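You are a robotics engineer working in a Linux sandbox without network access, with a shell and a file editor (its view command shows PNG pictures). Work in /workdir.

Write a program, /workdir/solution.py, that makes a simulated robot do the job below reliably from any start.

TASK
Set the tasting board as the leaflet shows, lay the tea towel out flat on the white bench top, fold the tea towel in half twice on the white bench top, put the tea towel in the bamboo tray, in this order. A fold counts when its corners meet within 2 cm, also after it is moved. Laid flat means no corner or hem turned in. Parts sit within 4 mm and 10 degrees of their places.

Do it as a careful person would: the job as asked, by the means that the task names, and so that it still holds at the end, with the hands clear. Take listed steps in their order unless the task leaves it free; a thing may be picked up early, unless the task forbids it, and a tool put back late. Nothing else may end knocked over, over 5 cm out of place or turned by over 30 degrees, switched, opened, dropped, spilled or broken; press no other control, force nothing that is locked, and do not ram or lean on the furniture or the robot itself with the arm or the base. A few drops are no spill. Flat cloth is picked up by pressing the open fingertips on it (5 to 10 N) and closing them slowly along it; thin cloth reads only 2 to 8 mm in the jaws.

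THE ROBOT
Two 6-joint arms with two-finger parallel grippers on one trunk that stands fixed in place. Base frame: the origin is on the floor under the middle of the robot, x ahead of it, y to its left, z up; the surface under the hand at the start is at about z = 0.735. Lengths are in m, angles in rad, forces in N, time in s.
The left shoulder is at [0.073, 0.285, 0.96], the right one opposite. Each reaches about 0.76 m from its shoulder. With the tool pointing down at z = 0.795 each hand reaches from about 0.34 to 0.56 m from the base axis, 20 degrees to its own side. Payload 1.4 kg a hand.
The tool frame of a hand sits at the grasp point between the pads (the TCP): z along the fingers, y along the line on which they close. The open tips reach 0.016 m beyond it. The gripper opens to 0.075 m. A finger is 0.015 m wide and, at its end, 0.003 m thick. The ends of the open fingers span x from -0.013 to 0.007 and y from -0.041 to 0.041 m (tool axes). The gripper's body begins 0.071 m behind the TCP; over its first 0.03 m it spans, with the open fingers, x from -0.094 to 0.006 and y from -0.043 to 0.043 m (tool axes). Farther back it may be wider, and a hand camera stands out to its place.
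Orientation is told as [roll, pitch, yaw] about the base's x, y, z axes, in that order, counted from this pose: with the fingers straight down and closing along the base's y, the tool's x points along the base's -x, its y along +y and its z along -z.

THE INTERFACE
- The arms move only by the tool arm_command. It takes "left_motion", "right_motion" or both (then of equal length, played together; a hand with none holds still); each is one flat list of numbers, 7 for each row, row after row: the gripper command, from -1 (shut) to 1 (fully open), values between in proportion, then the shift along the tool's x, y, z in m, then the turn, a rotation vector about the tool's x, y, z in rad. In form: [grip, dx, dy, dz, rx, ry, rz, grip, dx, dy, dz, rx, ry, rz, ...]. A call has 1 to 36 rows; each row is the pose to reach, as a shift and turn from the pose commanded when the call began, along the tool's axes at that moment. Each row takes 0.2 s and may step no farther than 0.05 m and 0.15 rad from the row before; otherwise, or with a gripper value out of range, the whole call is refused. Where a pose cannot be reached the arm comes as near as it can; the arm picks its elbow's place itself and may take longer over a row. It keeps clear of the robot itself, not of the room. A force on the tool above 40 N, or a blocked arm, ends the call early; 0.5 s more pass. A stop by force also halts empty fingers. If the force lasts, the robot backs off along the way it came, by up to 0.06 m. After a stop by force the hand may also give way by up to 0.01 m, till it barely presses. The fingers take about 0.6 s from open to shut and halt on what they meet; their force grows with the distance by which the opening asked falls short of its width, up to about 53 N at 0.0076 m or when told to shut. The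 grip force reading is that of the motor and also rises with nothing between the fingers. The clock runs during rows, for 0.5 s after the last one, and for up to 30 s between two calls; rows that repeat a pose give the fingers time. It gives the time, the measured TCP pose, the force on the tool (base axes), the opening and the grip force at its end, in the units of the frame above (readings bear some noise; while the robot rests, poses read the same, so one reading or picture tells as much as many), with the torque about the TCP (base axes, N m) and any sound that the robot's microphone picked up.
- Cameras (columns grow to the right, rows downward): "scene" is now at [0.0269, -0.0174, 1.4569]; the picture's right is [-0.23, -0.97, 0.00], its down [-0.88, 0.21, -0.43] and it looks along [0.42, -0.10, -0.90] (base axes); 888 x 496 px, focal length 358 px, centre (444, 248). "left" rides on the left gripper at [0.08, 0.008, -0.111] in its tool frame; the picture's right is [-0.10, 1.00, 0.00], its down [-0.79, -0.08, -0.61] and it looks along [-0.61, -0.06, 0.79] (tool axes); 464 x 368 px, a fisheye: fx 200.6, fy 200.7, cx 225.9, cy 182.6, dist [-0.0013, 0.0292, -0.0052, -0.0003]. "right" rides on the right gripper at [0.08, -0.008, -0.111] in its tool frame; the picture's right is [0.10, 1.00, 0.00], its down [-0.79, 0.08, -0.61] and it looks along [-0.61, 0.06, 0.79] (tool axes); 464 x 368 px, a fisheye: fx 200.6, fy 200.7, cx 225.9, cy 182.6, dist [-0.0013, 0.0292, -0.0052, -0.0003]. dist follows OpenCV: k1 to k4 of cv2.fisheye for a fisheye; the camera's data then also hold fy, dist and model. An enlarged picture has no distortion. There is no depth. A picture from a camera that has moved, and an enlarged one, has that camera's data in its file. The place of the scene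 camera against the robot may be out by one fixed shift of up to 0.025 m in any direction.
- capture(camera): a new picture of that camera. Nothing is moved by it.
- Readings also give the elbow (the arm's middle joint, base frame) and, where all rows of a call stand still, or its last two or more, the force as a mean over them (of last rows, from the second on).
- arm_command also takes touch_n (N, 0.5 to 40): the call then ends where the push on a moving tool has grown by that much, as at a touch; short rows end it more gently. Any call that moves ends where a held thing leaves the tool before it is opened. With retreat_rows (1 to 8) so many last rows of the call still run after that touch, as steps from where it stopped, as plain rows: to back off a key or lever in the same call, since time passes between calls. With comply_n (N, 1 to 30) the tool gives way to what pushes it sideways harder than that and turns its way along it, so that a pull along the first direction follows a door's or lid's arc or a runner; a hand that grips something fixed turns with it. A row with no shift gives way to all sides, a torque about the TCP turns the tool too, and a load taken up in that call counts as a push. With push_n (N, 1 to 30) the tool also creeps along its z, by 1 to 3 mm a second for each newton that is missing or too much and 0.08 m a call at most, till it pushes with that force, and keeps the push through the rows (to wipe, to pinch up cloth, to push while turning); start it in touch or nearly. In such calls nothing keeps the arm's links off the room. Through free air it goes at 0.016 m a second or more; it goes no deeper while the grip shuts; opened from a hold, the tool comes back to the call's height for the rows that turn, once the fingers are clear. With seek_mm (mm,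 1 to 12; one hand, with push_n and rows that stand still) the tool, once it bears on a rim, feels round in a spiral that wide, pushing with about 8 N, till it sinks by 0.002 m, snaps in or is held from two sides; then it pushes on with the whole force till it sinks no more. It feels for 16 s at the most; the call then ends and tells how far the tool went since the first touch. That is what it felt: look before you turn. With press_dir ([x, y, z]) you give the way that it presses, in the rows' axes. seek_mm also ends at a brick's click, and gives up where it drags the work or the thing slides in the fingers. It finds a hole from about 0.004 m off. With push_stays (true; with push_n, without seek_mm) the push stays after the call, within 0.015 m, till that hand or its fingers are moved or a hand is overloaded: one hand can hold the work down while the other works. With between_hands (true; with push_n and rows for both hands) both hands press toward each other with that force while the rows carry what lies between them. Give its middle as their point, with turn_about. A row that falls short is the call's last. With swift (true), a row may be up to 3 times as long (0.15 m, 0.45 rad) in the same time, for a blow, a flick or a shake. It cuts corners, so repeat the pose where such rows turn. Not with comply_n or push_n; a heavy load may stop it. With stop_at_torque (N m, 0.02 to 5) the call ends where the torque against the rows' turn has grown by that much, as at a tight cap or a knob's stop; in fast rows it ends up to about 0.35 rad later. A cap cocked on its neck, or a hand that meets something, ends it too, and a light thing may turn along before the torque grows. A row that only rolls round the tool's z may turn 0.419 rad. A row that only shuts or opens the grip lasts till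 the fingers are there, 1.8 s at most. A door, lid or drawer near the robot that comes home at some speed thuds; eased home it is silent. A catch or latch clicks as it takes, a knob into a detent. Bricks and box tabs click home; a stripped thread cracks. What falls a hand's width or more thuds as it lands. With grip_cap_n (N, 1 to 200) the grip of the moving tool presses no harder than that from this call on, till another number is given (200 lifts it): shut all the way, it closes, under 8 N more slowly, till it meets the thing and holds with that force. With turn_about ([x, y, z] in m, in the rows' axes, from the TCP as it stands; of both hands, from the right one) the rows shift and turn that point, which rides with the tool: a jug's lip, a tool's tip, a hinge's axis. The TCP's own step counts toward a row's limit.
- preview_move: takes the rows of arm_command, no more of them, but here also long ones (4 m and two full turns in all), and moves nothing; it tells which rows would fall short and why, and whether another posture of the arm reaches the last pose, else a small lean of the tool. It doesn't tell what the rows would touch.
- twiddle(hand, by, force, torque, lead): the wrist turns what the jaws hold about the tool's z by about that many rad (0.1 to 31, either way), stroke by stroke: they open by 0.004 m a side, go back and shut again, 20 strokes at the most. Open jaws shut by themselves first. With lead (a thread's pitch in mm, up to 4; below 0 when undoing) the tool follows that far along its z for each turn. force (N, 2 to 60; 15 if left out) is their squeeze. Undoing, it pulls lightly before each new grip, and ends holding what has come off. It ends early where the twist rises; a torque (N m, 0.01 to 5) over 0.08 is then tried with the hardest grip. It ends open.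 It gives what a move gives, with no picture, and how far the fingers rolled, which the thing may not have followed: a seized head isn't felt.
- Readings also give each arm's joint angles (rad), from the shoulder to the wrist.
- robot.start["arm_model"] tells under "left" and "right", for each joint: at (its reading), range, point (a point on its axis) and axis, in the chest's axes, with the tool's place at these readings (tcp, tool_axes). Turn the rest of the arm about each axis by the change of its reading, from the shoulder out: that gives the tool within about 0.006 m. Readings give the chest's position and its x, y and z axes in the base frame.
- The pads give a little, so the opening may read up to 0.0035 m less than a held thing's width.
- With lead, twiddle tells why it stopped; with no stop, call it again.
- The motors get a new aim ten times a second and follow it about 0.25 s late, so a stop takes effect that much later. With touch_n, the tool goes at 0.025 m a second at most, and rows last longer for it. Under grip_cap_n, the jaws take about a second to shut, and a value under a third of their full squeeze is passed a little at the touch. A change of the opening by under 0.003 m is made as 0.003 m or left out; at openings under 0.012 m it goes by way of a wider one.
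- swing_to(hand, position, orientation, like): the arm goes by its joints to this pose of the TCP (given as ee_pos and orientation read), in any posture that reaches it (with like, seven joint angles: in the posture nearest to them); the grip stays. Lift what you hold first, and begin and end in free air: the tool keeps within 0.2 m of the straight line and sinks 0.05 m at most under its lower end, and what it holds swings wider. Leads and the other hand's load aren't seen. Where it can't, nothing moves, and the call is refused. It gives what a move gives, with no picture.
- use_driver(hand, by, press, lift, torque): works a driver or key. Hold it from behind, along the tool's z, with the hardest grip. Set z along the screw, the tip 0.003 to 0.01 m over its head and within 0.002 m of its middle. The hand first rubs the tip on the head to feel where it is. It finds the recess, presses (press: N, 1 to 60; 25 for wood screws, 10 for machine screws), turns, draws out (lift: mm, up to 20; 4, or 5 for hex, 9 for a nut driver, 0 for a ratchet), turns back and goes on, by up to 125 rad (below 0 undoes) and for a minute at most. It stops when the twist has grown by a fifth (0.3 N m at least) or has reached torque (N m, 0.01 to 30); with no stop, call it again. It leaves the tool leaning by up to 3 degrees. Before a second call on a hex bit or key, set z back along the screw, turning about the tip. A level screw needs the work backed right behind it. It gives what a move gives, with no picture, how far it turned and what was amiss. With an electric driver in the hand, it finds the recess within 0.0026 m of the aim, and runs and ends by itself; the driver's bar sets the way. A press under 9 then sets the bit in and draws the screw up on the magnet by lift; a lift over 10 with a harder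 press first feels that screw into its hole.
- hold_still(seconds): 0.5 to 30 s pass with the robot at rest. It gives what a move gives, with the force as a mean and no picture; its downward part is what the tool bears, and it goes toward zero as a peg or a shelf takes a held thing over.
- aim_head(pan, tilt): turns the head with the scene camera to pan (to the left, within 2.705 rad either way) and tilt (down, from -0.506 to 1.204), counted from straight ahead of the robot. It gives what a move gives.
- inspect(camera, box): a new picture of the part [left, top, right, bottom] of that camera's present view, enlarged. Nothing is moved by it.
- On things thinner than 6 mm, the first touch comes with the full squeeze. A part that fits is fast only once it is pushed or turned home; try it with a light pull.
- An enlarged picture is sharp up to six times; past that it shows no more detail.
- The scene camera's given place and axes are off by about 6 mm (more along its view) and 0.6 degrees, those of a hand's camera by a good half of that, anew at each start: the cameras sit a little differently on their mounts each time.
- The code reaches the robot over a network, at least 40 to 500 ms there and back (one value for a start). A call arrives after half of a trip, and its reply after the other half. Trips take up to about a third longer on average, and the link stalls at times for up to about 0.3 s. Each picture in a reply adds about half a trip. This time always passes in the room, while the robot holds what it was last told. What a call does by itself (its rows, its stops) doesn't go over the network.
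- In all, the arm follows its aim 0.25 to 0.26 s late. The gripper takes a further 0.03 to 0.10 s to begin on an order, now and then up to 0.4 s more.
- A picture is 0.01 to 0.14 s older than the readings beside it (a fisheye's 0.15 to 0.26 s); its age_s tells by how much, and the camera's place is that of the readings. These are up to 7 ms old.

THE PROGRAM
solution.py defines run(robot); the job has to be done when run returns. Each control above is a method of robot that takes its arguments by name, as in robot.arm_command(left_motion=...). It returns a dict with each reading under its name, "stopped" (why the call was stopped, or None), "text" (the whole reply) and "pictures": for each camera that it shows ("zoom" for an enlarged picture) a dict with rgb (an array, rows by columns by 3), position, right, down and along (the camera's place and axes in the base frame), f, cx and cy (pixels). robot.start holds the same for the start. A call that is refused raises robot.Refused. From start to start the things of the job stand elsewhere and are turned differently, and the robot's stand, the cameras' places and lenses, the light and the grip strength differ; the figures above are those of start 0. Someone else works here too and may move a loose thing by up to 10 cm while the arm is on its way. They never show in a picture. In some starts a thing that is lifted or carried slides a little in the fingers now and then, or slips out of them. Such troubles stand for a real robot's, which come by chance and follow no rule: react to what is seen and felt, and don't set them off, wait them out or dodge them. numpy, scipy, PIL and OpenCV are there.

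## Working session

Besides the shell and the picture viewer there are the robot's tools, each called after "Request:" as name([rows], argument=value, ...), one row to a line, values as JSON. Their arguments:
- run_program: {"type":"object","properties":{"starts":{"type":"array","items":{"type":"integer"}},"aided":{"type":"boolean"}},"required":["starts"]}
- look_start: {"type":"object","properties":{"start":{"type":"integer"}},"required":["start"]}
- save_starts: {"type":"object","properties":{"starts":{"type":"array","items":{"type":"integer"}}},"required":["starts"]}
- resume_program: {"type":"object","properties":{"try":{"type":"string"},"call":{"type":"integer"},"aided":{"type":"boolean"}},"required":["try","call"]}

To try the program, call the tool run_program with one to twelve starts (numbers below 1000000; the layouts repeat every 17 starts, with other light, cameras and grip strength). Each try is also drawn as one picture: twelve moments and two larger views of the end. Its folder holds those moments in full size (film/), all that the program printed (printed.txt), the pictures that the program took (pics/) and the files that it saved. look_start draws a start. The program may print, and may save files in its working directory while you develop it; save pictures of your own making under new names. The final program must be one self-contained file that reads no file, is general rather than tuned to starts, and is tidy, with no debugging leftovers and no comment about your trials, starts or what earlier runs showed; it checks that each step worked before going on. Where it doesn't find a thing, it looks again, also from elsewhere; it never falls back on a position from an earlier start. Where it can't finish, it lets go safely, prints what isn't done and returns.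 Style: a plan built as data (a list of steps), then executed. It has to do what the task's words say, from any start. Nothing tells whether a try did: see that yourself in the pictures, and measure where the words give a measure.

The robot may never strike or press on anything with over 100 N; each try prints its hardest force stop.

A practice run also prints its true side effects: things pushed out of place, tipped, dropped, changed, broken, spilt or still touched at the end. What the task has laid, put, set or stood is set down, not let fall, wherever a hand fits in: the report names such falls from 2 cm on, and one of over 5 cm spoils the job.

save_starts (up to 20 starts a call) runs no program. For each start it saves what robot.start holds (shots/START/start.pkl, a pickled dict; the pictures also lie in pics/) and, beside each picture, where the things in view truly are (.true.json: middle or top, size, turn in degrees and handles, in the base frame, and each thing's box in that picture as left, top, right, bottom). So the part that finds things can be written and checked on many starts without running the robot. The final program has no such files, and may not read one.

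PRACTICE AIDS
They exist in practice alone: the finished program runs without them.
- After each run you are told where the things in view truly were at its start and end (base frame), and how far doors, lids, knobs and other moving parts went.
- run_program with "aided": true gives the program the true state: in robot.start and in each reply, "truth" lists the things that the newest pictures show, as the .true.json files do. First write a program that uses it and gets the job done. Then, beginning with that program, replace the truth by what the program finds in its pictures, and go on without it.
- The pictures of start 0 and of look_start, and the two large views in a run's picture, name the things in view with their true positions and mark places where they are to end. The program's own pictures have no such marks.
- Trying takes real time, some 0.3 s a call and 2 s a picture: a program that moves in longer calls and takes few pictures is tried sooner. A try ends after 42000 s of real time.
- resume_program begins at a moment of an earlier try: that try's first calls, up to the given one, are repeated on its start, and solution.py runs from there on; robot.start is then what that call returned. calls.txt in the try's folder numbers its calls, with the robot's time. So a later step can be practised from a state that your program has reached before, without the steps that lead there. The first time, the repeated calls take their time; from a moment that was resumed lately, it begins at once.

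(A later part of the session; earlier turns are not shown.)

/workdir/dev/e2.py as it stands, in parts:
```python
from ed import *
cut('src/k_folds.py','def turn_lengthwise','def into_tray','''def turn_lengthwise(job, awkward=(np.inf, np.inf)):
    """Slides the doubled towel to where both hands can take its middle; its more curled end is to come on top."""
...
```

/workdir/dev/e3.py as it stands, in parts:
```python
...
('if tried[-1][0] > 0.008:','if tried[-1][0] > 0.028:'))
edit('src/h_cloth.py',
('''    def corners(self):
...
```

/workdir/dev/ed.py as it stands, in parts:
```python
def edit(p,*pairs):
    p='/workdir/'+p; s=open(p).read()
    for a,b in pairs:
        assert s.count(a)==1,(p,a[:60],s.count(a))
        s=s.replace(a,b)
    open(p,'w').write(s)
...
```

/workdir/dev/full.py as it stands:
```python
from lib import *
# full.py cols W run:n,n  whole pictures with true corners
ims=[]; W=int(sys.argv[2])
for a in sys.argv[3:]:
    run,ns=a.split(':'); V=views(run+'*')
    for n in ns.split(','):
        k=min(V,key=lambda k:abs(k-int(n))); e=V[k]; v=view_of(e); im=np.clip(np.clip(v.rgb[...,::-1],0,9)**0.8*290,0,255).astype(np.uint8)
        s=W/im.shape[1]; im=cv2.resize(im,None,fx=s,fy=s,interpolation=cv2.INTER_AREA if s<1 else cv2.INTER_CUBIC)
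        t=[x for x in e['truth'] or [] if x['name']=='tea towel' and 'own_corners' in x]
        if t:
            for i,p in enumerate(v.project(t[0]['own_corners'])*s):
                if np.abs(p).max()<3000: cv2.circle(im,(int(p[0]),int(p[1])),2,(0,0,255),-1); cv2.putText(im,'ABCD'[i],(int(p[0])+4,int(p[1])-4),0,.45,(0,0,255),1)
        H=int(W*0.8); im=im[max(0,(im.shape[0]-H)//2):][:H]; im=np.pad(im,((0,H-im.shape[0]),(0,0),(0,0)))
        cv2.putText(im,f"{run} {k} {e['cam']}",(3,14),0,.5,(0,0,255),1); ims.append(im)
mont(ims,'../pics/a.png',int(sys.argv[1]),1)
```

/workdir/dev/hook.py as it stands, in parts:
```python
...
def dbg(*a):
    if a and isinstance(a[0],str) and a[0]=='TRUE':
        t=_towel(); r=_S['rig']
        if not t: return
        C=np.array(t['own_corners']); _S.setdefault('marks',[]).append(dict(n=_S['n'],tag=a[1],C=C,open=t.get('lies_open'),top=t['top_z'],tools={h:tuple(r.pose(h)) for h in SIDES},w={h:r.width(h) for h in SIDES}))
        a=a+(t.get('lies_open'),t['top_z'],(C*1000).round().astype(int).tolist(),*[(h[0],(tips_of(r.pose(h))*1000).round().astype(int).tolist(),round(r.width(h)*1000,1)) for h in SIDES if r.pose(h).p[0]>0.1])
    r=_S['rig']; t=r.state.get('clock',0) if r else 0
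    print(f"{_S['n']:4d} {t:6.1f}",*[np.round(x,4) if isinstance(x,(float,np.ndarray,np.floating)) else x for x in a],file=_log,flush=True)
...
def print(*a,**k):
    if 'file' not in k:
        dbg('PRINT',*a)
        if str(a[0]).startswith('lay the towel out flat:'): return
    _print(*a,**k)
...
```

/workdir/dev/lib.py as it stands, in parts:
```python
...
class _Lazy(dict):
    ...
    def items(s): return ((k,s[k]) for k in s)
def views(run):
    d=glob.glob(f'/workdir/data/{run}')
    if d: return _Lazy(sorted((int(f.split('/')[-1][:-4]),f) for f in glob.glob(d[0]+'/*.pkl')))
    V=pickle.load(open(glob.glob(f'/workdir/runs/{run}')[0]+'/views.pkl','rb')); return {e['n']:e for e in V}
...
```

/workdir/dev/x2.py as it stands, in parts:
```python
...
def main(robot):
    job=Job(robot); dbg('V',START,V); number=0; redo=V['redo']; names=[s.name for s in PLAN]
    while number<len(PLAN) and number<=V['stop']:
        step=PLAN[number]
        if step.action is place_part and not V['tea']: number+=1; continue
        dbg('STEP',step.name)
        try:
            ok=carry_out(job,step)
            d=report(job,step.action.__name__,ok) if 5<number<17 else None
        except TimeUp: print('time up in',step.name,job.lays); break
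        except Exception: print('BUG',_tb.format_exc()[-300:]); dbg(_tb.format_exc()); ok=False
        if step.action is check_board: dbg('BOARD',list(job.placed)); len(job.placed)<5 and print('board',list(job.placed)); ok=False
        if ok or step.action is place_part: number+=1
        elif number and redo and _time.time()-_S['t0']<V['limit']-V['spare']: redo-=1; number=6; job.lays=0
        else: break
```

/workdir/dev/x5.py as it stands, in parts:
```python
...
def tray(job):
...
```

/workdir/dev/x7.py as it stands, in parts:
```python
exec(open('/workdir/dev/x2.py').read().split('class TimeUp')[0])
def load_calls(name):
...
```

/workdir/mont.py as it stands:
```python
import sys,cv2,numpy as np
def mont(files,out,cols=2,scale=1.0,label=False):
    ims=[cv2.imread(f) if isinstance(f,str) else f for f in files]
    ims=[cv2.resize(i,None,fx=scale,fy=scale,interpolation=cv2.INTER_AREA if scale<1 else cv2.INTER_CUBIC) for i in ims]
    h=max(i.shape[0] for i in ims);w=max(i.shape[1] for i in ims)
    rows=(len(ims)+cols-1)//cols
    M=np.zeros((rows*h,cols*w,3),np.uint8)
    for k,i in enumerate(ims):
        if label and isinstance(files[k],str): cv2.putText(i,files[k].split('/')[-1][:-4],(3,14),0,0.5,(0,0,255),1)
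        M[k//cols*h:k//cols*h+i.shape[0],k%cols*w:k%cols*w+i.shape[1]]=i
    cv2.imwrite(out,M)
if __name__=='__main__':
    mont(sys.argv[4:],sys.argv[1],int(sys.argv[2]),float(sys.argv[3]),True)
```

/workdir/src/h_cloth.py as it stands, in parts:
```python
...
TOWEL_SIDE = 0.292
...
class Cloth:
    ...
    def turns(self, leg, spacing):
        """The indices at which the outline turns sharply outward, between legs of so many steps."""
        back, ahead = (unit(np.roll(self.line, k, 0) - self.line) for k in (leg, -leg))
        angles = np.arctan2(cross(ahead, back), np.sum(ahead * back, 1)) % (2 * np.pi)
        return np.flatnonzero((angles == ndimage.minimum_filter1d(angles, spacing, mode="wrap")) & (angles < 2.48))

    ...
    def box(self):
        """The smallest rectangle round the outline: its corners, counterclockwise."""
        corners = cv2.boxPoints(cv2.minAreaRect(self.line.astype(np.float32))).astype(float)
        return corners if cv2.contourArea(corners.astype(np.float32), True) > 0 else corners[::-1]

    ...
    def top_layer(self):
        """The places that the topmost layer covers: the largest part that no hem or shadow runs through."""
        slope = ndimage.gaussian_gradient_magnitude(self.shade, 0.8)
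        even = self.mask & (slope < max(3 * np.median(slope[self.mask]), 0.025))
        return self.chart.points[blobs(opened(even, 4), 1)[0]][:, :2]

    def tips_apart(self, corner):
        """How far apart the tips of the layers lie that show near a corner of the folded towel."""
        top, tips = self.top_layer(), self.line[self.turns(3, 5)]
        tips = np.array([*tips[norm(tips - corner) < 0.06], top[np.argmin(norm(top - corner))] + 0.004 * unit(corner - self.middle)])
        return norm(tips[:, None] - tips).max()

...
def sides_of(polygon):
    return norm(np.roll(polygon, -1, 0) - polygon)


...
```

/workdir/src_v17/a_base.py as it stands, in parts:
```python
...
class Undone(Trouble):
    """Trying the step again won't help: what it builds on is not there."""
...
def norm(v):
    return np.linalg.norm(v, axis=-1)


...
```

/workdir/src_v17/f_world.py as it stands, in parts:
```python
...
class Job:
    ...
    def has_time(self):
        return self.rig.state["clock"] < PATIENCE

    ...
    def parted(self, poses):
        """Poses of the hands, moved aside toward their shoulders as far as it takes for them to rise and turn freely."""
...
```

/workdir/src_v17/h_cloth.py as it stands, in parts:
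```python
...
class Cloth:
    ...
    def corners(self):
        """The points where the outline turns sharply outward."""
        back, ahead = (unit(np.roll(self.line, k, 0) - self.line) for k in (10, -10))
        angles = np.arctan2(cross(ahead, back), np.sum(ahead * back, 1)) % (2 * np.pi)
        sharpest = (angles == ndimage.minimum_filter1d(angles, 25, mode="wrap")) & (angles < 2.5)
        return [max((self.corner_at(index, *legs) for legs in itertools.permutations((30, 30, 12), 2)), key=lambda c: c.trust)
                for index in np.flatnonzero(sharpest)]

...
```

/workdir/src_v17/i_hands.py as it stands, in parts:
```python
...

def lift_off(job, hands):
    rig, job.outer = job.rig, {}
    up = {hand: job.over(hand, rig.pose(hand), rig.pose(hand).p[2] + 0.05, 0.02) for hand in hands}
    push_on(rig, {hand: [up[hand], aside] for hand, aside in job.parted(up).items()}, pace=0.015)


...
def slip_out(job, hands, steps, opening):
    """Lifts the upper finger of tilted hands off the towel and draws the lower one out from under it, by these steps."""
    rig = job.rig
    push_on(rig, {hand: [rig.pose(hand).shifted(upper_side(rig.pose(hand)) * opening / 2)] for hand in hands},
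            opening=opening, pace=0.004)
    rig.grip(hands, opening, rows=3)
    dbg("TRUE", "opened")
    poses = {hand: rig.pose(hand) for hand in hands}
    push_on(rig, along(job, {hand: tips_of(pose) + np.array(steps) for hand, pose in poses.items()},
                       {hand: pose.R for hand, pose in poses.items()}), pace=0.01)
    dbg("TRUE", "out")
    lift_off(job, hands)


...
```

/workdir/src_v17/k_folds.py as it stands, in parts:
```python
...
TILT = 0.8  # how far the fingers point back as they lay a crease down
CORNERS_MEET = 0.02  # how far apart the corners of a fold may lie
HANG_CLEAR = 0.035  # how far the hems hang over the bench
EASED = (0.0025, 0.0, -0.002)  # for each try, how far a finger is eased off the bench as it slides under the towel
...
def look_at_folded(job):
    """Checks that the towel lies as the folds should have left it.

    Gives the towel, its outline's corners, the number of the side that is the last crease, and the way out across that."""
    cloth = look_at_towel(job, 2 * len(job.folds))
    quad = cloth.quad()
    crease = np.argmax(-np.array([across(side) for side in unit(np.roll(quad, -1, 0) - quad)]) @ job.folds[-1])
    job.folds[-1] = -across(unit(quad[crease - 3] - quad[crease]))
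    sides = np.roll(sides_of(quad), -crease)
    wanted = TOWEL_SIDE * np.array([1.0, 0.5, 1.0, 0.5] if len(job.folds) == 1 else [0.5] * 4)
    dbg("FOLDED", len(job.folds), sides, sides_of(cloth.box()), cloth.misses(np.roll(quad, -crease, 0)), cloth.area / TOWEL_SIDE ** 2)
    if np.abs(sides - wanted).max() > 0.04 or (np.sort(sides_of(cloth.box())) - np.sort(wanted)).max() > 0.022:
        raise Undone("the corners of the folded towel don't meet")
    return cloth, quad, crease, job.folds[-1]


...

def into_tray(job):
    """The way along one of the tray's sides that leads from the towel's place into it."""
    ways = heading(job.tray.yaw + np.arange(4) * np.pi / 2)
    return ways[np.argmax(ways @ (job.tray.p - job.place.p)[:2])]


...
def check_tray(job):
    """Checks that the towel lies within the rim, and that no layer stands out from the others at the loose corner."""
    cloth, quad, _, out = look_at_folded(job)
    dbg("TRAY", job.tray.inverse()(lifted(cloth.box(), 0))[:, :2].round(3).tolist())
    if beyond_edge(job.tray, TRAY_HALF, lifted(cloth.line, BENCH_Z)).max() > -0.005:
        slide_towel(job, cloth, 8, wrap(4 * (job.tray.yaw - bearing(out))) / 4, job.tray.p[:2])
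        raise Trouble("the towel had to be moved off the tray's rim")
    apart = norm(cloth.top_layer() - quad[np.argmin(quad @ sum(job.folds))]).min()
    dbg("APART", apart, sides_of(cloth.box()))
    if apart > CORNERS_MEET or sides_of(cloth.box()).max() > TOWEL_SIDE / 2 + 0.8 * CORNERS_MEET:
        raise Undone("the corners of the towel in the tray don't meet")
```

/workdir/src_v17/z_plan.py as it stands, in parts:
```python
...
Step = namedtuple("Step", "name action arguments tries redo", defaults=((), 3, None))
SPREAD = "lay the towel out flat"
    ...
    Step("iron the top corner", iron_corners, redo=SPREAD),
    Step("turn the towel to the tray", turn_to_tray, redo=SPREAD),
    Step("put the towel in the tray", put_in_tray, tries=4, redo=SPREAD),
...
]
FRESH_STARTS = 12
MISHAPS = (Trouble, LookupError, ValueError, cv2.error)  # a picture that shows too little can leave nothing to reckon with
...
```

```bash
cd /workdir/dev; cat > e4.py <<'E'
from ed import *
edit('src/h_cloth.py',('(angles < 2.48)','(angles < 2.5)'))
edit('src/k_folds.py',
('''    if np.abs(sides - wanted).max() > 0.04 or (np.sort(sides_of(cloth.box())) - np.sort(wanted)).max() > 0.022:
''','''    overhang = (np.sort(sides_of(cloth.box())) - np.sort(wanted)).max() - CREASE_BULGE * len(job.folds)
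    if np.abs(sides - wanted).max() > 2 * CORNERS_MEET or overhang > CORNERS_MEET:
'''),
('''CORNERS_MEET = 0.02  # how far apart the corners of a fold may lie
''','''CORNERS_MEET = 0.019  # how far apart the corners of a fold may seem to lie
CREASE_BULGE = 0.0035  # how much each fold adds to the towel's outline
'''),
('''def into_tray(job):''','''def corners_apart(job, cloth, quad):
    apart = cloth.tips_apart(quad[np.argmin(quad @ sum(job.folds))])
    dbg("APART", apart, sides_of(cloth.box()))
    return apart


def check_corners(job):
    """Checks, while there is time to fold anew, that the corners meet with something to spare for the way into the tray."""
    cloth, quad, _, _ = look_at_folded(job)
    if max(corners_apart(job, cloth, quad), sides_of(cloth.box()).max() - TOWEL_SIDE / 2) > 0.78 * CORNERS_MEET and job.has_time():
        raise Undone("the corners of the folded towel don't meet well")


def into_tray(job):'''),
('''    apart = norm(cloth.top_layer() - quad[np.argmin(quad @ sum(job.folds))]).min()
    dbg("APART", apart, sides_of(cloth.box()))
    if apart > CORNERS_MEET or sides_of(cloth.box()).max() > TOWEL_SIDE / 2 + 0.8 * CORNERS_MEET:
''','''    if corners_apart(job, cloth, quad) > CORNERS_MEET:
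'''))
edit('src/z_plan.py',
('''    Step("turn the towel to the tray"''','''    Step("check that the corners meet", check_corners, redo=SPREAD),
    Step("turn the towel to the tray"'''),('FRESH_STARTS = 12','FRESH_STARTS = 16'))
edit('dev/x2.py',('5<number<17','5<number<18'))
E
python3 e4.py; grep -h "fold_on\|pull_sq\|fold_ag\|check_t" ../runs/072*/printed.txt | cut -c1-48 | sed 's/ t[0-9]*$//' | paste -sd'|' | sed 's/|pull_sq/\npull_sq/g' | cut -c1-200
```

```text
pull_sq  0.99 [2, 4, 1, 5, 8] n499|fold_on  0.51 [4 6] n549|fold_ag  0.27 [14 16 19] n720|check_t FAILED 0.28 [26 29 38] n811
pull_sq  0.98 [2, 5, 1, 6, 8] n1004|fold_on  0.51 [5 6] n1045|fold_ag  0.26 [10 11 13] n1208|check_t  0.26 [7 8 9] n1308
pull_sq  0.98 [1, 6, 3, 3, 12] n866|fold_on  0.5 [14 29] n906|fold_ag FAILED 0.48 [ 8 18] n1045
pull_sq  0.96 [1, 5, 4, 2, 19] n1203|fold_on  0.48 [ 7 31] n1247|fold_ag FAILED 0.46 [ 8 35] n1390
pull_sq  0.97 [6, 5, 1, 4, 13] n1021|fold_on  0.5 [5 8] n1070|fold_ag  0.26 [11 15 16] n1233|check_t  0.25 [15 16 17] n1314
pull_sq  0.97 [6, 5, 3, 10, 16] n1755|fold_on  0.51 [11 13] n1801|fold_ag  0.27 [11 15 21] n1978|check_t  0.27 [ 7 12 14] n2059
pull_sq  0.99 [3, 8, 3, 1, 1] n2689|fold_on  0.51 [3 9] n2737|fold_ag  0.26 [ 9 12 12] n2893|check_t  0.27 [15 22 22] n2978
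pull_sq  0.96 [4, 1, 1, 1, 8] n715|fold_on  0.51 [3 5] n761|fold_ag  0.27 [24 26 30] n916|check_t FAILED 0.09 [36 52 57] n1003
pull_sq  0.97 [1, 1, 6, 7, 10] n865|fold_on  0.5 [6 9] n912|fold_ag  0.28 [39 56 59] n1074
pull_sq  0.95 [3, 7, 1, 1, 3] n1584|fold_on  0.44 [ 7 66] n1627|fold_ag  0.25 [11 13 14] n1753|check_t FAILED 0.27 [10 15 17] n1832
pull_sq  0.98 [7, 9, 1, 1, 9] n2609|fold_on  0.5 [ 3 12] n2663|fold_ag  0.28 [17 24 27] n2826
pull_sq  0.98 [6, 1, 1, 11, 3] n944|fold_on  0.5 [ 1 10] n985|fold_ag  0.27 [25 27 31] n1147|check_t  0.27 [18 23 24] n1232
pull_sq  0.93 [6, 1, 1, 7, 9] n1927|fold_on  0.51 [10 16] n1975|fold_ag  0.26 [14 16 16] n2132|check_t FAILED 0.26 [13 14 15] n2213
pull_sq  0.95 [1, 1, 1, 2, 18] n1212|fold_on  0.46 [ 10 104] n1256
pull_sq  0.96 [2, 3, 6, 5, 3] n680|fold_on  0.5 [ 6 10] n726|fold_ag  0.28 [14 21 24] n887|check_t FAILED 0.35 [89 98] n974
pull_sq  0.98 [5, 3, 7, 1, 8] n440|fold_on  0.5 [ 6 14] n484|fold_ag  0.28 [17 27 30] n654
pull_sq  0.97 [2, 4, 1, 1, 4] n901|fold_on  0.51 [3 4] n954|fold_ag  0.27 [15 18 28] n1117|check_t  0.27 [11 16 18] n1241
pull_sq  0.96 [6, 11, 4, 1, 7] n2353|fold_on  0.51 [7 8] n2392|fold_ag  0.27 [13 14 15] n2553|check_t  0.27 [10 11 13] n2634
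pull_sq  0.95 [1, 1, 9, 1, 14] n1253|fold_on  0.5 [ 7 11] n1292|fold_ag  0.26 [20 20 24] n1452|check_t  0.26 [15 16 20] n1531
pull_sq  0.95 [15, 1, 7, 1, 13] n1110|fold_on FAILED 0.95 [270 276] n1113
pull_sq  0.94 [14, 1, 5, 1, 5] n1518|fold_on  0.42 [ 3 36] n1559
pull_sq  0.99 [6, 6, 2, 15, 9] n2747|fold_on  0.51 [14 20] n2795|fold_ag  0.28 [31 46 52] n2961|check_t FAILED 0.3 [124 144 169] n3046
pull_sq  0.95 [2, 2, 1, 1, 3] n797|fold_on  0.51 [6 8] n840|fold_ag FAILED 0.51 [4 6] n966
pull_sq  0.97 [3, 4, 8, 8, 1] n1056|fold_on FAILED 0.92 [249 279] n1089
pull_sq  0.98 [1, 3, 7, 1, 9] n1408|fold_on  0.51 [4 9] n1456|fold_ag FAILED 0.5 [2 7] n1668
pull_sq  0.96 [4, 1, 2, 10, 5] n2267|fold_on  0.5 [ 3 11] n2308|fold_ag  0.27 [18 20 24] n2515
```

```bash
cd /workdir/dev; cat > e5.py <<'E'
from ed import *
edit('src/i_hands.py',('def lift_off(job, hands):','def lift_off(job, hands, opening=None):'),
('for hand, aside in job.parted(up).items()}, pace=0.015)','for hand, aside in job.parted(up).items()}, opening=opening, pace=0.015)'),
('''    dbg("TRUE", "out")
    lift_off(job, hands)''','''    dbg("TRUE", "out")
    lift_off(job, hands, 1.5 * opening)'''))
E
python3 e5.py; (timeout 250 python3 mock.py 0 1 > /tmp/m1.txt 2>&1 & timeout 250 python3 mock.py 22 16 > /tmp/m2.txt 2>&1; wait); cat /tmp/m1.txt /tmp/m2.txt
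```

```text
0 [ 0.41 -0.09] over hemlay i0 i1 i2 i3 n 4 sq 1 sq 1 f1 [ 0.41 -0.07] 0.00 0.00 iron 2 s1.3 turn f2 [ 0.41 -0.03] 0.00 0.00 iron 3 s-1.6 turn tray 
1 [ 0.41 -0.06] over hemlay i0 i1 i2 i3 n 4 sq 1 sq 1 f1 [ 0.4  -0.06] 0.00 0.00 iron 2 s1.3 turn f2 [ 0.43 -0.02] 0.00 0.12 iron 3 s-1.6 turn tray 
22 [0.4 0.1] over hemlay i0 i1 i2 i3 n 4 sq 1 sq 1 f1 [0.42 0.14] 0.00 0.00 iron 2 s-1.3 turn f2 [0.42 0.16] 0.00 0.00 iron 3 s-1.6 turn tray 
16 [ 0.43 -0.  ] over hemlay i0 i1 i2 i3 n 4 sq 1 sq 1 f1 [ 0.42 -0.  ] 0.00 0.00 iron 2 s1.6 turn f2 [ 0.4  -0.02] 0.00 0.01 iron 3 s-1.6 turn tray 
```

```bash
cd /workdir; cat src/g_tea.py
```

```text
# ---------------------------------------------------------------- setting the board

Grasp = namedtuple("Grasp", "ease hand lean take put")  # take, put: the tool's yaw at both ends
LEANS = (-0.3, -0.15, 0.0, 0.12, 0.25, 0.38, 0.5, 0.62)
YAWS = np.radians(np.arange(0, 360, 10))
PART_GRIP = 20.0


def holding(kind, place, yaw, lean):
    """The tool's pose when it holds a part that stands in this place."""
    R = tool_axes(yaw, lean)
    return Pose(place.p + UP * kind.held_at - R[:, 2] * (TIP - kind.sunk), R)


def open_for(kind, taking):
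    return min(kind.width + (0.024 if taking else 0.012), FULL_OPENING)


def ease_table(job, hand, kind, place, taking, without=None):
    """How well a hand can hold a part in a place, for each lean and each yaw from the part's own."""
    room, cloth = Room(job.blocks(without)), Room(b for b in job.cloth_blocks if norm(b.pose.p - place.p) < 0.12)
    balls = hand_balls(open_for(kind, taking))
    sight = np.array([[0.08 * share, 0, -0.111 * share, 0.0] for share in (0.25, 0.4, 0.55, 0.7)])
    cone, body = sight + np.outer([0.022, 0.018, 0.014, 0.009], [0, 0, 0, 1]), Room(ROBOT_BLOCKS)
    table = np.full((len(LEANS), len(YAWS)), -9.0)
    for (i, lean), (j, turn) in itertools.product(enumerate(LEANS), enumerate(YAWS)):
        askew = abs(math.sin(turn)) if kind is POT else 0.0
        tool = holding(kind, place, place.yaw + turn, lean)
        reach = min(job.rig.slack(hand, tool), job.rig.slack(hand, tool.shifted(0.045 * UP)) + 0.15) / 0.7
        if askew > 0.58 or reach < 0:
            continue
        clear = min(room.gap(tool, balls) / 0.013, room.gap(tool, sight) / 0.01 + 0.5,
                    body.gap(tool.shifted(0.05 * UP), cone) / 0.02 + 0.6)
        cost = 0.5 * lean ** 2 + 0.15 * max(lean, -4 * lean) + 0.3 * askew ** 2 + 0.03 * abs(wrap(place.yaw + turn - facing_out(hand, tool.p)))
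        cost += 12 * min(max(0.006 - cloth.gap(tool, balls), 0), 0.03)
        cost += sum(0.3 for who, tried in job.failed
                    if who == hand and norm(tried.p - tool.p) < 0.03 and norm(rotvec(tried.R.T @ tool.R)) < 0.3)
        if clear > 0.1:
            table[i, j] = min(reach, clear, 1.0) - cost
    return table


def best_grasp(hand, kind, start, takes, goal, puts):
    """The best way for one hand to move a part, from the ease tables at both ends."""
    pairs = np.minimum(takes[:, :, None], puts[:, None, :]) + 0.3 * (takes[:, :, None] + puts[:, None, :])
    if kind is POT:
        pairs = np.where(np.eye(len(YAWS), dtype=bool), pairs, -99.0)
    i, j, k = np.unravel_index(pairs.argmax(), pairs.shape)
    return Grasp(min(takes[i, j], puts[i, k]), hand, LEANS[i], start.yaw + YAWS[j], goal.yaw + YAWS[k])


def free_spots(job, kind, without=None):
    """Places on the bare bench with room for a part and the fingers."""
    room = Room(job.blocks(without) + job.cloth_blocks)
    grid = lifted(list(itertools.product(np.arange(0.24, 0.6, 0.04), np.arange(-0.6, 0.61, 0.04))), BENCH_Z)
    need = 0.075 if kind is POT else 0.055
    return [p for p, free in zip(grid, room.distance(grid)) if free > need and job.in_open(p, 0.06)]


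def plan_move(job, part, goal):
    """A grasp that takes a part to its goal, or to a stop on the bench from where another grasp does; or None."""
    kind = part.kind
    takes = {hand: ease_table(job, hand, kind, part.pose, True, part) for hand in SIDES}
    puts = {hand: ease_table(job, hand, kind, goal, False, part) for hand in SIDES}
    direct = max(best_grasp(hand, kind, part.pose, takes[hand], goal, puts[hand]) for hand in SIDES)
    best = (direct.ease + 0.15, direct, None)
    if direct.ease < 0.25:
        spots = sorted(free_spots(job, kind, part), key=lambda p: sum(
            min(abs(norm(p[:2] - shoulder(hand)[:2]) - 0.38) + 0.1 * (ease.max() < 0.3) * 9 for hand, ease in end.items())
            for end in (takes, puts)) + 0.1 * norm(p - part.pose.p))
        for spot, yaw in itertools.product(spots[:6], np.arange(8) * np.pi / 4 if kind is POT else [0.0]):
            stop = upright(spot, yaw)
            there = {hand: ease_table(job, hand, kind, stop, True, part) for hand in SIDES}
            first = max(best_grasp(hand, kind, part.pose, takes[hand], stop, there[hand]) for hand in SIDES)
            second = max(best_grasp(hand, kind, stop, there[hand], goal, puts[hand]) for hand in SIDES)
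            best = max(best, (min(first.ease, second.ease), first, stop), key=lambda option: option[0])
    return best[1:] if best[1].ease > -2 else None


def draw_board_in(job):
    """Sets the fingertips in an empty seat and draws the board a little toward the nearer shoulder, if there is room."""
    rig, hand = job.rig, min(SIDES, key=lambda each: norm(job.board.p - shoulder(each)))
    spot = min((job.board(seat.place.p) for seat in SEATS if seat.kind is CUP and seat.name not in job.placed),
               key=lambda p: norm(p - shoulder(hand)))
    yaw, others = facing_out(hand, spot), Room(block for part in job.loose for block in part_blocks(part))
    tool = max((tips_at(spot, tool_axes(yaw, lean)) for lean in LEANS), key=lambda pose: min(rig.slack(hand, pose), 0.6))
    pull = -0.045 * at(heading(yaw), 0)
    if rig.slack(hand, tool) < 0.1 or others.distance(border_of(slab_corners(job.board, BOARD_HALF)) + pull).min() < 0.02:
        return
    job.come_to({hand: drawn_in(rig, hand, tool.shifted(0.05 * UP))}, 0.012)
    if not job.sight_board(hand, job.hand_view(hand), job.on_board()):
        rig.move({hand: [tool.shifted(0.02 * UP), tool]}, pace=0.008, then_press=4.0)
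        rig.move({hand: [rig.pose(hand).shifted(pull)]}, pace=0.006, press=4.0)
        lift_off(job, [hand])


def fit_in_hand_view(job, hand, view, kind, edges, guess, *slacks):
    """A part's pose in an enlarged picture by a hand's camera; a later (shift, tilt) counts if it fits clearly better."""
    reach = (0.06 if kind is POT else 0.035) + 1.5 * slacks[-1][0]
    close = job.rig.zoom(hand, view, guess(UP * kind.height * 0.6) + reach * np.concatenate([np.eye(3), -np.eye(3)]))
    fits = [fit_part(edges, close, guess, shift, tilt, job.finger_mask(hand, close)) for shift, tilt in slacks]
    fit = max(enumerate(fits), key=lambda each: each[1].share - 0.1 * each[0])[1]
    dbg("shares", *[each.share for each in fits])
    if fit.share < 0.45:
        raise Trouble(f"the hand's camera doesn't show the {kind.name} clearly")
    if kind is POT:
        return spout_turn(close, fit.pose, np.arange(-0.6, 0.61, 0.1)), close
    return fit.pose, close


def sight_part(job, hand, part, far):
    """Sets a hand right by a standing part as its camera sees it."""
    view, kind, guess = job.hand_view(hand), part.kind, part.pose
    if far:
        if hand not in job.offsets:
            with contextlib.suppress(Trouble):
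                job.sight_board(hand, view, job.on_board())
        lift = guess.p[2] - BENCH_Z
        view.pose = view.pose.shifted(-UP * lift)
        spots = spots_of(kind, view, guess.p, 0.1)
        view.pose = view.pose.shifted(UP * lift)
        spot = min(spots, key=lambda s: norm(s - guess.p[:2]), default=guess.p[:2])
        if norm(spot - guess.p[:2]) < 0.045:
            guess = Pose(at(spot, guess.p[2]), guess.R)
    seen, close = fit_in_hand_view(job, hand, view, kind, kind.edges, guess, (0.01, 0.04) if far else (0.004, 0.015))
    dbg("part seen", (seen.p - part.pose.p) * 1e3, np.degrees(rotvec(seen.R @ part.pose.R.T)))
    if norm(seen.p[:2] - part.pose.p[:2]) > 0.04 or abs(wrap(seen.yaw - part.pose.yaw)) > 0.3:
        raise Trouble(f"the {kind.name} isn't where it was")
    job.rig.register(hand, [view, close], Pose(seen.p, turn_between(UP, seen.R[:, 2])), upright(part.pose.p))


def shut_on(job, hand, kind, pose):
    """Shuts the fingers on a part that stands between them in this pose."""
    rig = job.rig
    rig.grip([hand], kind.width + 0.005)
    rig.grip([hand], 0.0, grip_cap_n=PART_GRIP)
    rig.grip([hand], 0.0, rows=3)
    dbg("width", rig.width(hand), rig.state[hand + "_finger_force"])
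    if abs(rig.width(hand) - kind.width) > 0.005:
        raise Trouble(f"the fingers missed the {kind.name}")
    job.held[hand] = Part(kind, rig.pose(hand).inverse() @ pose)


def take(job, part, grasp):
    rig, hand, kind = job.rig, grasp.hand, part.kind
    tool = holding(kind, part.pose, grasp.take, grasp.lean)
    job.failed.append((hand, tool))
    job.come_to({hand: drawn_in(rig, hand, tool.shifted(UP * (0.06 if kind is POT else 0.05)))}, open_for(kind, True))
    sight_part(job, hand, part, True)
    above = tool.shifted(UP * (kind.height - kind.held_at + kind.sunk + 0.008))
    rig.move({hand: [drawn_in(rig, hand, above, 0.0)]}, pace=0.015)
    sight_part(job, hand, part, False)
    rig.move({hand: [above.toward(tool, 0.3), tool]}, pace=0.008)
    for _ in range(3):
        sight_part(job, hand, part, False)
        if norm(rig.pose(hand).p - tool.p) < 0.0022:
            break
        rig.settle(hand, tool)
    dbg("at grasp", tool.inverse()(rig.pose(hand).p) * 1e3)
    shut_on(job, hand, kind, part.pose if kind is POT else upright(part.pose.p, grasp.take))
    job.loose = [other for other in job.loose if other is not part]
    job.failed.pop()


def sight_held(job, hand, view, edges):
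    """Finds how the part sits in the fingers; gives its pose in the room."""
    rig, (kind, held) = job.rig, job.held[hand]
    if rig.width(hand) < kind.width - 0.008:
        raise Trouble(f"the {kind.name} has slipped out")
    seen, _ = fit_in_hand_view(job, hand, view, kind, edges, rig.pose(hand) @ held, (0.0015, 0.015), (0.006, 0.12))
    job.held[hand] = Part(kind, rig.pose(hand).inverse() @ seen)
    dbg("held", (job.held[hand].pose.p - held.p) * 1e3, np.degrees(rotvec(job.held[hand].pose.R @ held.R.T)))
    return seen


def tool_for(job, hand, place):
    """The tool's pose that has the held part in this place."""
    return place @ job.held[hand].pose.inverse()


def carry(job, hand, place):
    """Takes the held part low over the other things to a place."""
    rig, (kind, held) = job.rig, job.held[hand]
    body = np.concatenate([kind.body[::8], POT_LIMBS[:, :3]]) if kind is POT else kind.body[::8]
    balls = np.concatenate([hand_balls(kind.width), np.insert(held(body), 3, 0.002, axis=1)])
    tool = tool_for(job, hand, place)
    way = way_over(rig, hand, tool.at_height(max(tool.p[2], rig.pose(hand).p[2] + 0.015)), balls,
                   Room(job.blocks() + job.cloth_blocks))
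    rig.move({hand: way[:1]}, pace=0.015)
    rig.move({hand: way[1:]})


def let_go(job, hand):
    rig, kind = job.rig, job.held.pop(hand).kind
    rig.grip([hand], open_for(kind, False), rows=2)
    rig.move({hand: [drawn_in(rig, hand, rig.pose(hand).shifted(0.028 * UP), 0.0)]}, pace=0.012)


def stand_on_bench(job, hand, place):
    rig = job.rig
    carry(job, hand, place.shifted(0.02 * UP))
    with contextlib.suppress(Trouble):
        sight_held(job, hand, job.hand_view(hand), job.held[hand].kind.edges)
    rig.move({hand: [tool_for(job, hand, place.shifted(0.012 * UP))]}, pace=0.015)
    for depth in (0.006, 0.012, 0.018):
        tool = tool_for(job, hand, place.shifted(-depth * UP))
        rig.move({hand: [tool]}, pace=0.004)
        if rig.pose(hand).p[2] > tool.p[2] + 0.004:
            break
    let_go(job, hand)


def seat_pose(job, seat):
    """Where a part belongs now; the lid goes by the pot as it stands."""
    if seat.kind is LID:
        return job.board @ upright(at(job.placed["teapot"].p, seat.place.p[2]))
    return job.board @ seat.place


def misfit(seen, place):
    """A part's distance from its place, its height over it and its tilt."""
    return norm((seen.p - place.p)[:2]), seen.p[2] - place.p[2], math.acos(min(seen.R[2, 2], 1.0))


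def yaw_for_seat(job, grasp, seat):
    """The best yaw of the tool for putting the held part in its seat."""
    place = seat_pose(job, seat)
    eases = ease_table(job, grasp.hand, seat.kind, place, False)[LEANS.index(grasp.lean)]
    if seat.kind is POT:
        turn = tool_yaw(tool_for(job, grasp.hand, place)) - place.yaw
        eases = np.where(np.abs(wrap(YAWS - turn)) < YAWS[1], eases, -9)
    if eases.max() < -2:
        raise Trouble("the board has been moved out of this grasp's reach")
    return place.yaw + YAWS[eases.argmax()]


def set_in_seat(job, grasp, seat):
    """Lowers the held part into its seat by eye."""
    rig, hand, kind, yaw = job.rig, grasp.hand, seat.kind, grasp.put

    def goal(height):
        place = seat_pose(job, seat)
        return upright(place.p + height * UP, place.yaw if kind is POT else yaw)

    def tool_over(height):
        """The tool's pose for the part at this height, as upright as the arm can have it."""
        now = rig.pose(hand) @ job.held[hand].pose
        tools = [tool_for(job, hand, Pose(goal(height).p, now.toward(goal(height), share).R)) for share in (1, 0.5, 0)]
        return next((tool for tool in tools if rig.slack(hand, tool) > 0.02), tools[-1])

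    carry(job, hand, goal(kind.drop + 0.02))
    sunk = False
    for attempt in range(16):
        view = job.hand_view(hand)
        if not sunk or kind is CUP:
            sight_held(job, hand, view, kind.seated_edges if kind is LID else kind.edges)
        if job.sight_board(hand, view, job.on_board() + [Part(kind, rig.pose(hand) @ job.held[hand].pose)]):
            yaw = yaw_for_seat(job, grasp, seat)
            carry(job, hand, goal(kind.drop + 0.02))
            continue
        seen = rig.pose(hand) @ job.held[hand].pose
        off, height, tilt = misfit(seen, goal(0))
        dbg("seat", sunk, (seen.p - goal(0).p) * 1e3, np.degrees(tilt), np.degrees(wrap(seen.yaw - goal(0).yaw)))
        if height < 0.0026 and off < 0.003:
            return
        sunk = not sunk and height < kind.drop + 0.007 and off < kind.play * (1 + attempt / 16)
        if sunk:
            rig.settle(hand, rig.pose(hand).shifted(-(height + 0.002) * UP), sink=True)
        else:
            rig.settle(hand, tool_over(kind.drop + (0.004 if attempt else 0.006)))
    raise Trouble(f"the {kind.name} doesn't go into its place")


def leave_in_seat(job, grasp, seat):
    """Sets the held part in its seat and lets go; takes it again if it then doesn't sit right."""
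    rig, hand, kind = job.rig, grasp.hand, seat.kind
    for attempt in range(4):
        set_in_seat(job, grasp, seat)
        tool = rig.pose(hand)
        guess = tool @ job.held[hand].pose
        let_go(job, hand)
        view = job.hand_view(hand)
        job.sight_board(hand, view, job.on_board() + [Part(kind, guess)])
        seen, _ = fit_in_hand_view(job, hand, view, kind, kind.seated_edges, guess, (0.0015, 0.015), (0.005, 0.1))
        off, height, tilt = misfit(seen, job.board @ seat.place)
        turn = abs(wrap(seen.yaw - job.board.yaw)) if kind is POT else 0.0
        dbg("PLACED", seat.name, (job.board.inverse()(seen.p) - seat.place.p) * 1e3, np.degrees(tilt), np.degrees(turn))
        if off < 0.0033 + 0.0003 * attempt and height < 0.8 * kind.drop and tilt < 0.1 + 0.02 * attempt and turn < 0.12:
            job.placed[seat.name] = job.board.inverse() @ levelled(seen, (job.board @ seat.place).p[2])
            return
        tool = tool.shifted(at(seen(kind.held_at * UP) - guess(kind.held_at * UP), 0))
        rig.move({hand: [drawn_in(rig, hand, tool.shifted(0.02 * UP), 0.0), tool]}, pace=0.006)
        shut_on(job, hand, kind, seen)
    raise Trouble(f"the {kind.name} doesn't sit right")


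def look_round(job, kind):
    """Has the hands' cameras look for parts of a kind that the scene camera doesn't show."""
    for hand in sorted(SIDES, key=lambda each: norm(job.board.p - shoulder(each))):
        tune(job, hand)
        job.come_to({hand: Pose(shoulder(hand) + [0.29, 0, -0.03], TOOL_DOWN)}, FULL_OPENING)
        found = [part for part in job.loose_parts(hand, job.hand_view(hand)) if part.kind is kind]
        job.park()
        if found:
            job.loose += found
            return found
    raise Unseen(f"no loose {kind.name} is in view")


def place_part(job, seat):
    """Puts a loose part of the right kind in a seat and checks how it sits."""
    if seat.name in job.placed:
        return
    for _ in range(3):
        job.survey()
        goal = seat_pose(job, seat)
        parts = sorted((part for part in job.loose if part.kind is seat.kind), key=lambda p: norm(p.pose.p - goal.p))
        if not parts and seat in seats_filled(job.board_view, job.board, 2.0):
            job.placed[seat.name] = seat.place
            return
        parts = parts or look_round(job, seat.kind)
        part, move = next(((part, move) for part in parts for move in [plan_move(job, part, goal)] if move), (None, None))
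        if not move:
            if min(norm((goal.p - shoulder(hand))[:2]) for hand in SIDES) > 0.55:
                draw_board_in(job)
            raise Trouble(f"no hand can move the {seat.kind.name}")
        grasp, stop = move
        dbg("grasp", seat.name, *grasp, stop and stop.p)
        take(job, part, grasp)
        if stop is None:
            break
        stand_on_bench(job, grasp.hand, stop if seat.kind is POT else upright(stop.p, grasp.put))
    else:
        raise Trouble(f"the {seat.kind.name} can't be brought to its place")
    leave_in_seat(job, grasp, seat)


def check_board(job):
    """Takes the parts that have left their seats for loose again."""
    filled = set()
    for _ in range(3):
        job.survey()
        filled.update(seat.name for seat in seats_filled(job.board_view, job.board, 2.0))
        if filled >= set(job.placed):
            return
    job.placed = {name: place for name, place in job.placed.items() if name in filled}
```

```bash
cd /workdir/dev; grep -n "survey\|STEP\|PRINT\|lengthwise\|lay plan\|crease pinches\|slide" ../runs/072_start263/dbg.txt | awk '$2>=866 && $2<=1050 || ($1 ~ /:[0-9]+$/ && substr($1,index($1,":")+1)+0>=866 && substr($1,index($1,":")+1)+0<=1050)' | cut -c1-170 | uniq -f3 | head -50; python3 full.py 2 880 072_start263:865,1044
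```

```text
556: 866 1474.1 PRINT pull_sq  0.98 [1, 6, 3, 3, 12] n866 t2006
557: 866 1474.1 STEP fold the towel in half
558: 868 1474.1 survey [0.627 0.114 0.751] -58.1457 ['teapot', 'lid', 'cup 1', 'cup 2', 'cup 3']
561: 869 1474.1 crease pinches ('right', [0.346, 0.144], [0.1, 0.23, -0.97], 1.16, 0.96) ('left', [0.457, 0.397], [0.0, 0.0, -1.0], 1.16, 0.89)
562: 869 1474.1 lay plan 4.3443 [0.406 0.256 0.74 ] [-0.921  0.389 -0.   ] 0.0139
583: 905 1550.3 survey [0.626 0.114 0.751] -58.1696 ['teapot', 'lid', 'cup 1', 'cup 2', 'cup 3']
585: 906 1550.3 PRINT fold_on  0.5 [14 29] n906 t2130
586: 906 1550.3 STEP press the crease flat
587: 908 1550.3 survey [0.626 0.114 0.751] -58.1496 ['teapot', 'lid', 'cup 1', 'cup 2', 'cup 3']
604: 931 1590.3 PRINT press_c  0.5 [14 30] n931 t2180
605: 931 1590.3 STEP iron the corners
606: 934 1595.7 survey [0.627 0.114 0.751] -58.1492 ['teapot', 'lid', 'cup 1', 'cup 2', 'cup 3']
641: 991 1687.9 PRINT iron_co  0.51 [ 6 10] n991 t2372
642: 991 1687.9 STEP turn the towel lengthwise
643: 991 1687.9 lengthwise (0.025, -0.03) 0.3 1.0
644: 994 1699.1 survey [0.627 0.114 0.751] -58.1569 ['teapot', 'lid', 'cup 1', 'cup 2', 'cup 3']
647: 995 1699.1 slide left 4.9682 1.8339 [0.465 0.234] [0.411 0.244 0.752] -0.3791
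656:1010 1731.4 survey [0.627 0.114 0.751] -58.1409 ['teapot', 'lid', 'cup 1', 'cup 2', 'cup 3']
659:1011 1731.4 PRINT turn_le  0.48 [ 8 17] n1011 t2430
660:1011 1731.4 STEP fold the towel in half again
661:1013 1731.4 survey [0.626 0.114 0.751] -58.1523 ['teapot', 'lid', 'cup 1', 'cup 2', 'cup 3']
664:1014 1731.4 lengthwise (0.025, -0.03) 0.3 1.0
665:1016 1731.4 survey [0.626 0.114 0.751] -58.1313 ['teapot', 'lid', 'cup 1', 'cup 2', 'cup 3']
668:1017 1731.4 slide left 4.8143 0.0361 [0.401 0.232] [0.411 0.243 0.752] 1.3497
677:1032 1767.7 survey [0.627 0.114 0.751] -58.1243 ['teapot', 'lid', 'cup 1', 'cup 2', 'cup 3']
681:1033 1767.7 PRINT fold the towel in half again: the towel had to be moved within reach
682:1035 1767.7 survey [0.626 0.114 0.751] -58.1485 ['teapot', 'lid', 'cup 1', 'cup 2', 'cup 3']
685:1036 1767.7 lengthwise (0.025, -0.03) 0.3 1.0
686:1038 1767.7 survey [0.626 0.114 0.751] -58.1427 ['teapot', 'lid', 'cup 1', 'cup 2', 'cup 3']
690:1039 1767.7 PRINT fold the towel in half again: the towel had to be moved within reach
691:1041 1767.7 survey [0.626 0.114 0.751] -58.1427 ['teapot', 'lid', 'cup 1', 'cup 2', 'cup 3']
694:1042 1767.7 lengthwise (0.025, -0.03) 0.3 1.0
695:1044 1767.7 survey [0.626 0.114 0.751] -58.1501 ['teapot', 'lid', 'cup 1', 'cup 2', 'cup 3']
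699:1045 1767.7 PRINT fold the towel in half again: the towel had to be moved within reach
700:1045 1767.7 PRINT fold_ag FAILED 0.48 [ 8 18] n1045 t2511
701:1045 1767.7 STEP lay the towel out flat
702:1047 1767.7 survey [0.626 0.114 0.751] -58.1241 ['teapot', 'lid', 'cup 1', 'cup 2', 'cup 3']
```

View /workdir/pics/a.png

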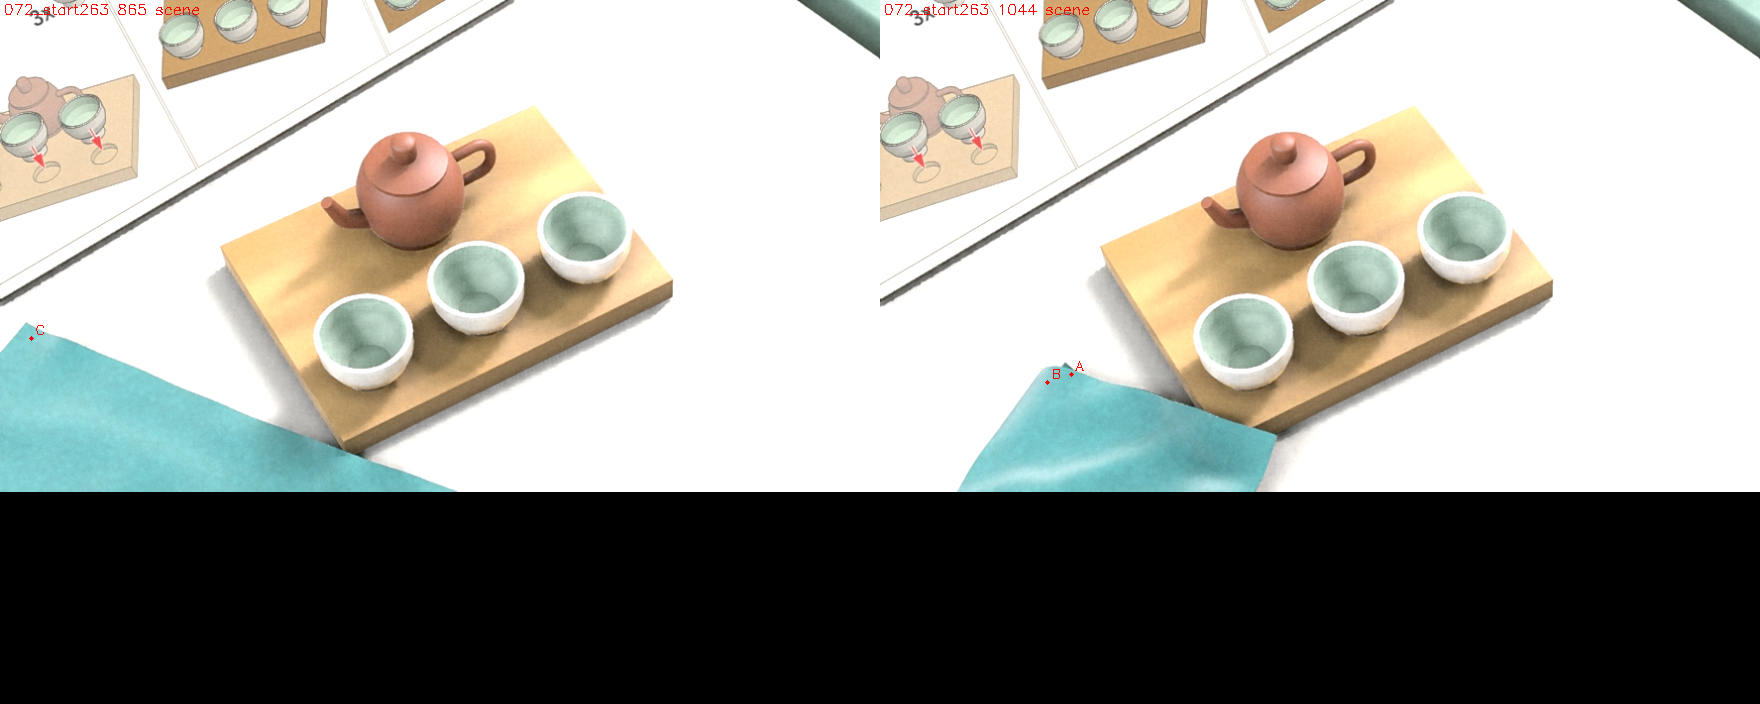

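```bash
cd /workdir/dev; python3 full.py 2 880 072_start263:864,1043; python3 - <<'E'
from lib import *
e=views('072_start263')[1043]
for t in e['truth']: print({k:v for k,v in t.items() if k in('name','centre','top','size','yaw')})
E
```

```text
{'name': 'tasting board', 'centre': [0.619, 0.11, 0.743], 'size': [0.2, 0.15, 0.016], 'yaw': -57.0}
{'name': 'clay teapot', 'centre': [0.651, 0.128, 0.769], 'size': [0.104, 0.058, 0.048], 'yaw': -59.0}
{'name': 'teapot lid', 'centre': [0.65, 0.129, 0.799], 'size': [0.044, 0.044, 0.027], 'yaw': -35.0}
{'name': 'tasting cup', 'centre': [0.55, 0.145, 0.762], 'size': [0.05, 0.05, 0.035], 'yaw': -42.0}
{'name': 'tasting cup', 'centre': [0.621, 0.034, 0.762], 'size': [0.05, 0.05, 0.035], 'yaw': 13.0}
{'name': 'tasting cup', 'centre': [0.586, 0.089, 0.762], 'size': [0.05, 0.05, 0.035], 'yaw': -157.0}
{'name': 'tea towel', 'centre': [0.4, 0.234, 0.739]}
{'name': 'white bench top', 'top': [0.445, 0.361, 0.735], 'size': [1.16, 0.68], 'yaw': -45.0}
{'name': 'bamboo tray', 'top': [0.095, 0.484, 0.739], 'size': [0.2, 0.2], 'yaw': -45.0}
{'name': 'bamboo tray', 'centre': [0.095, 0.484, 0.746], 'size': [0.215, 0.215, 0.022], 'yaw': -45.0}
```

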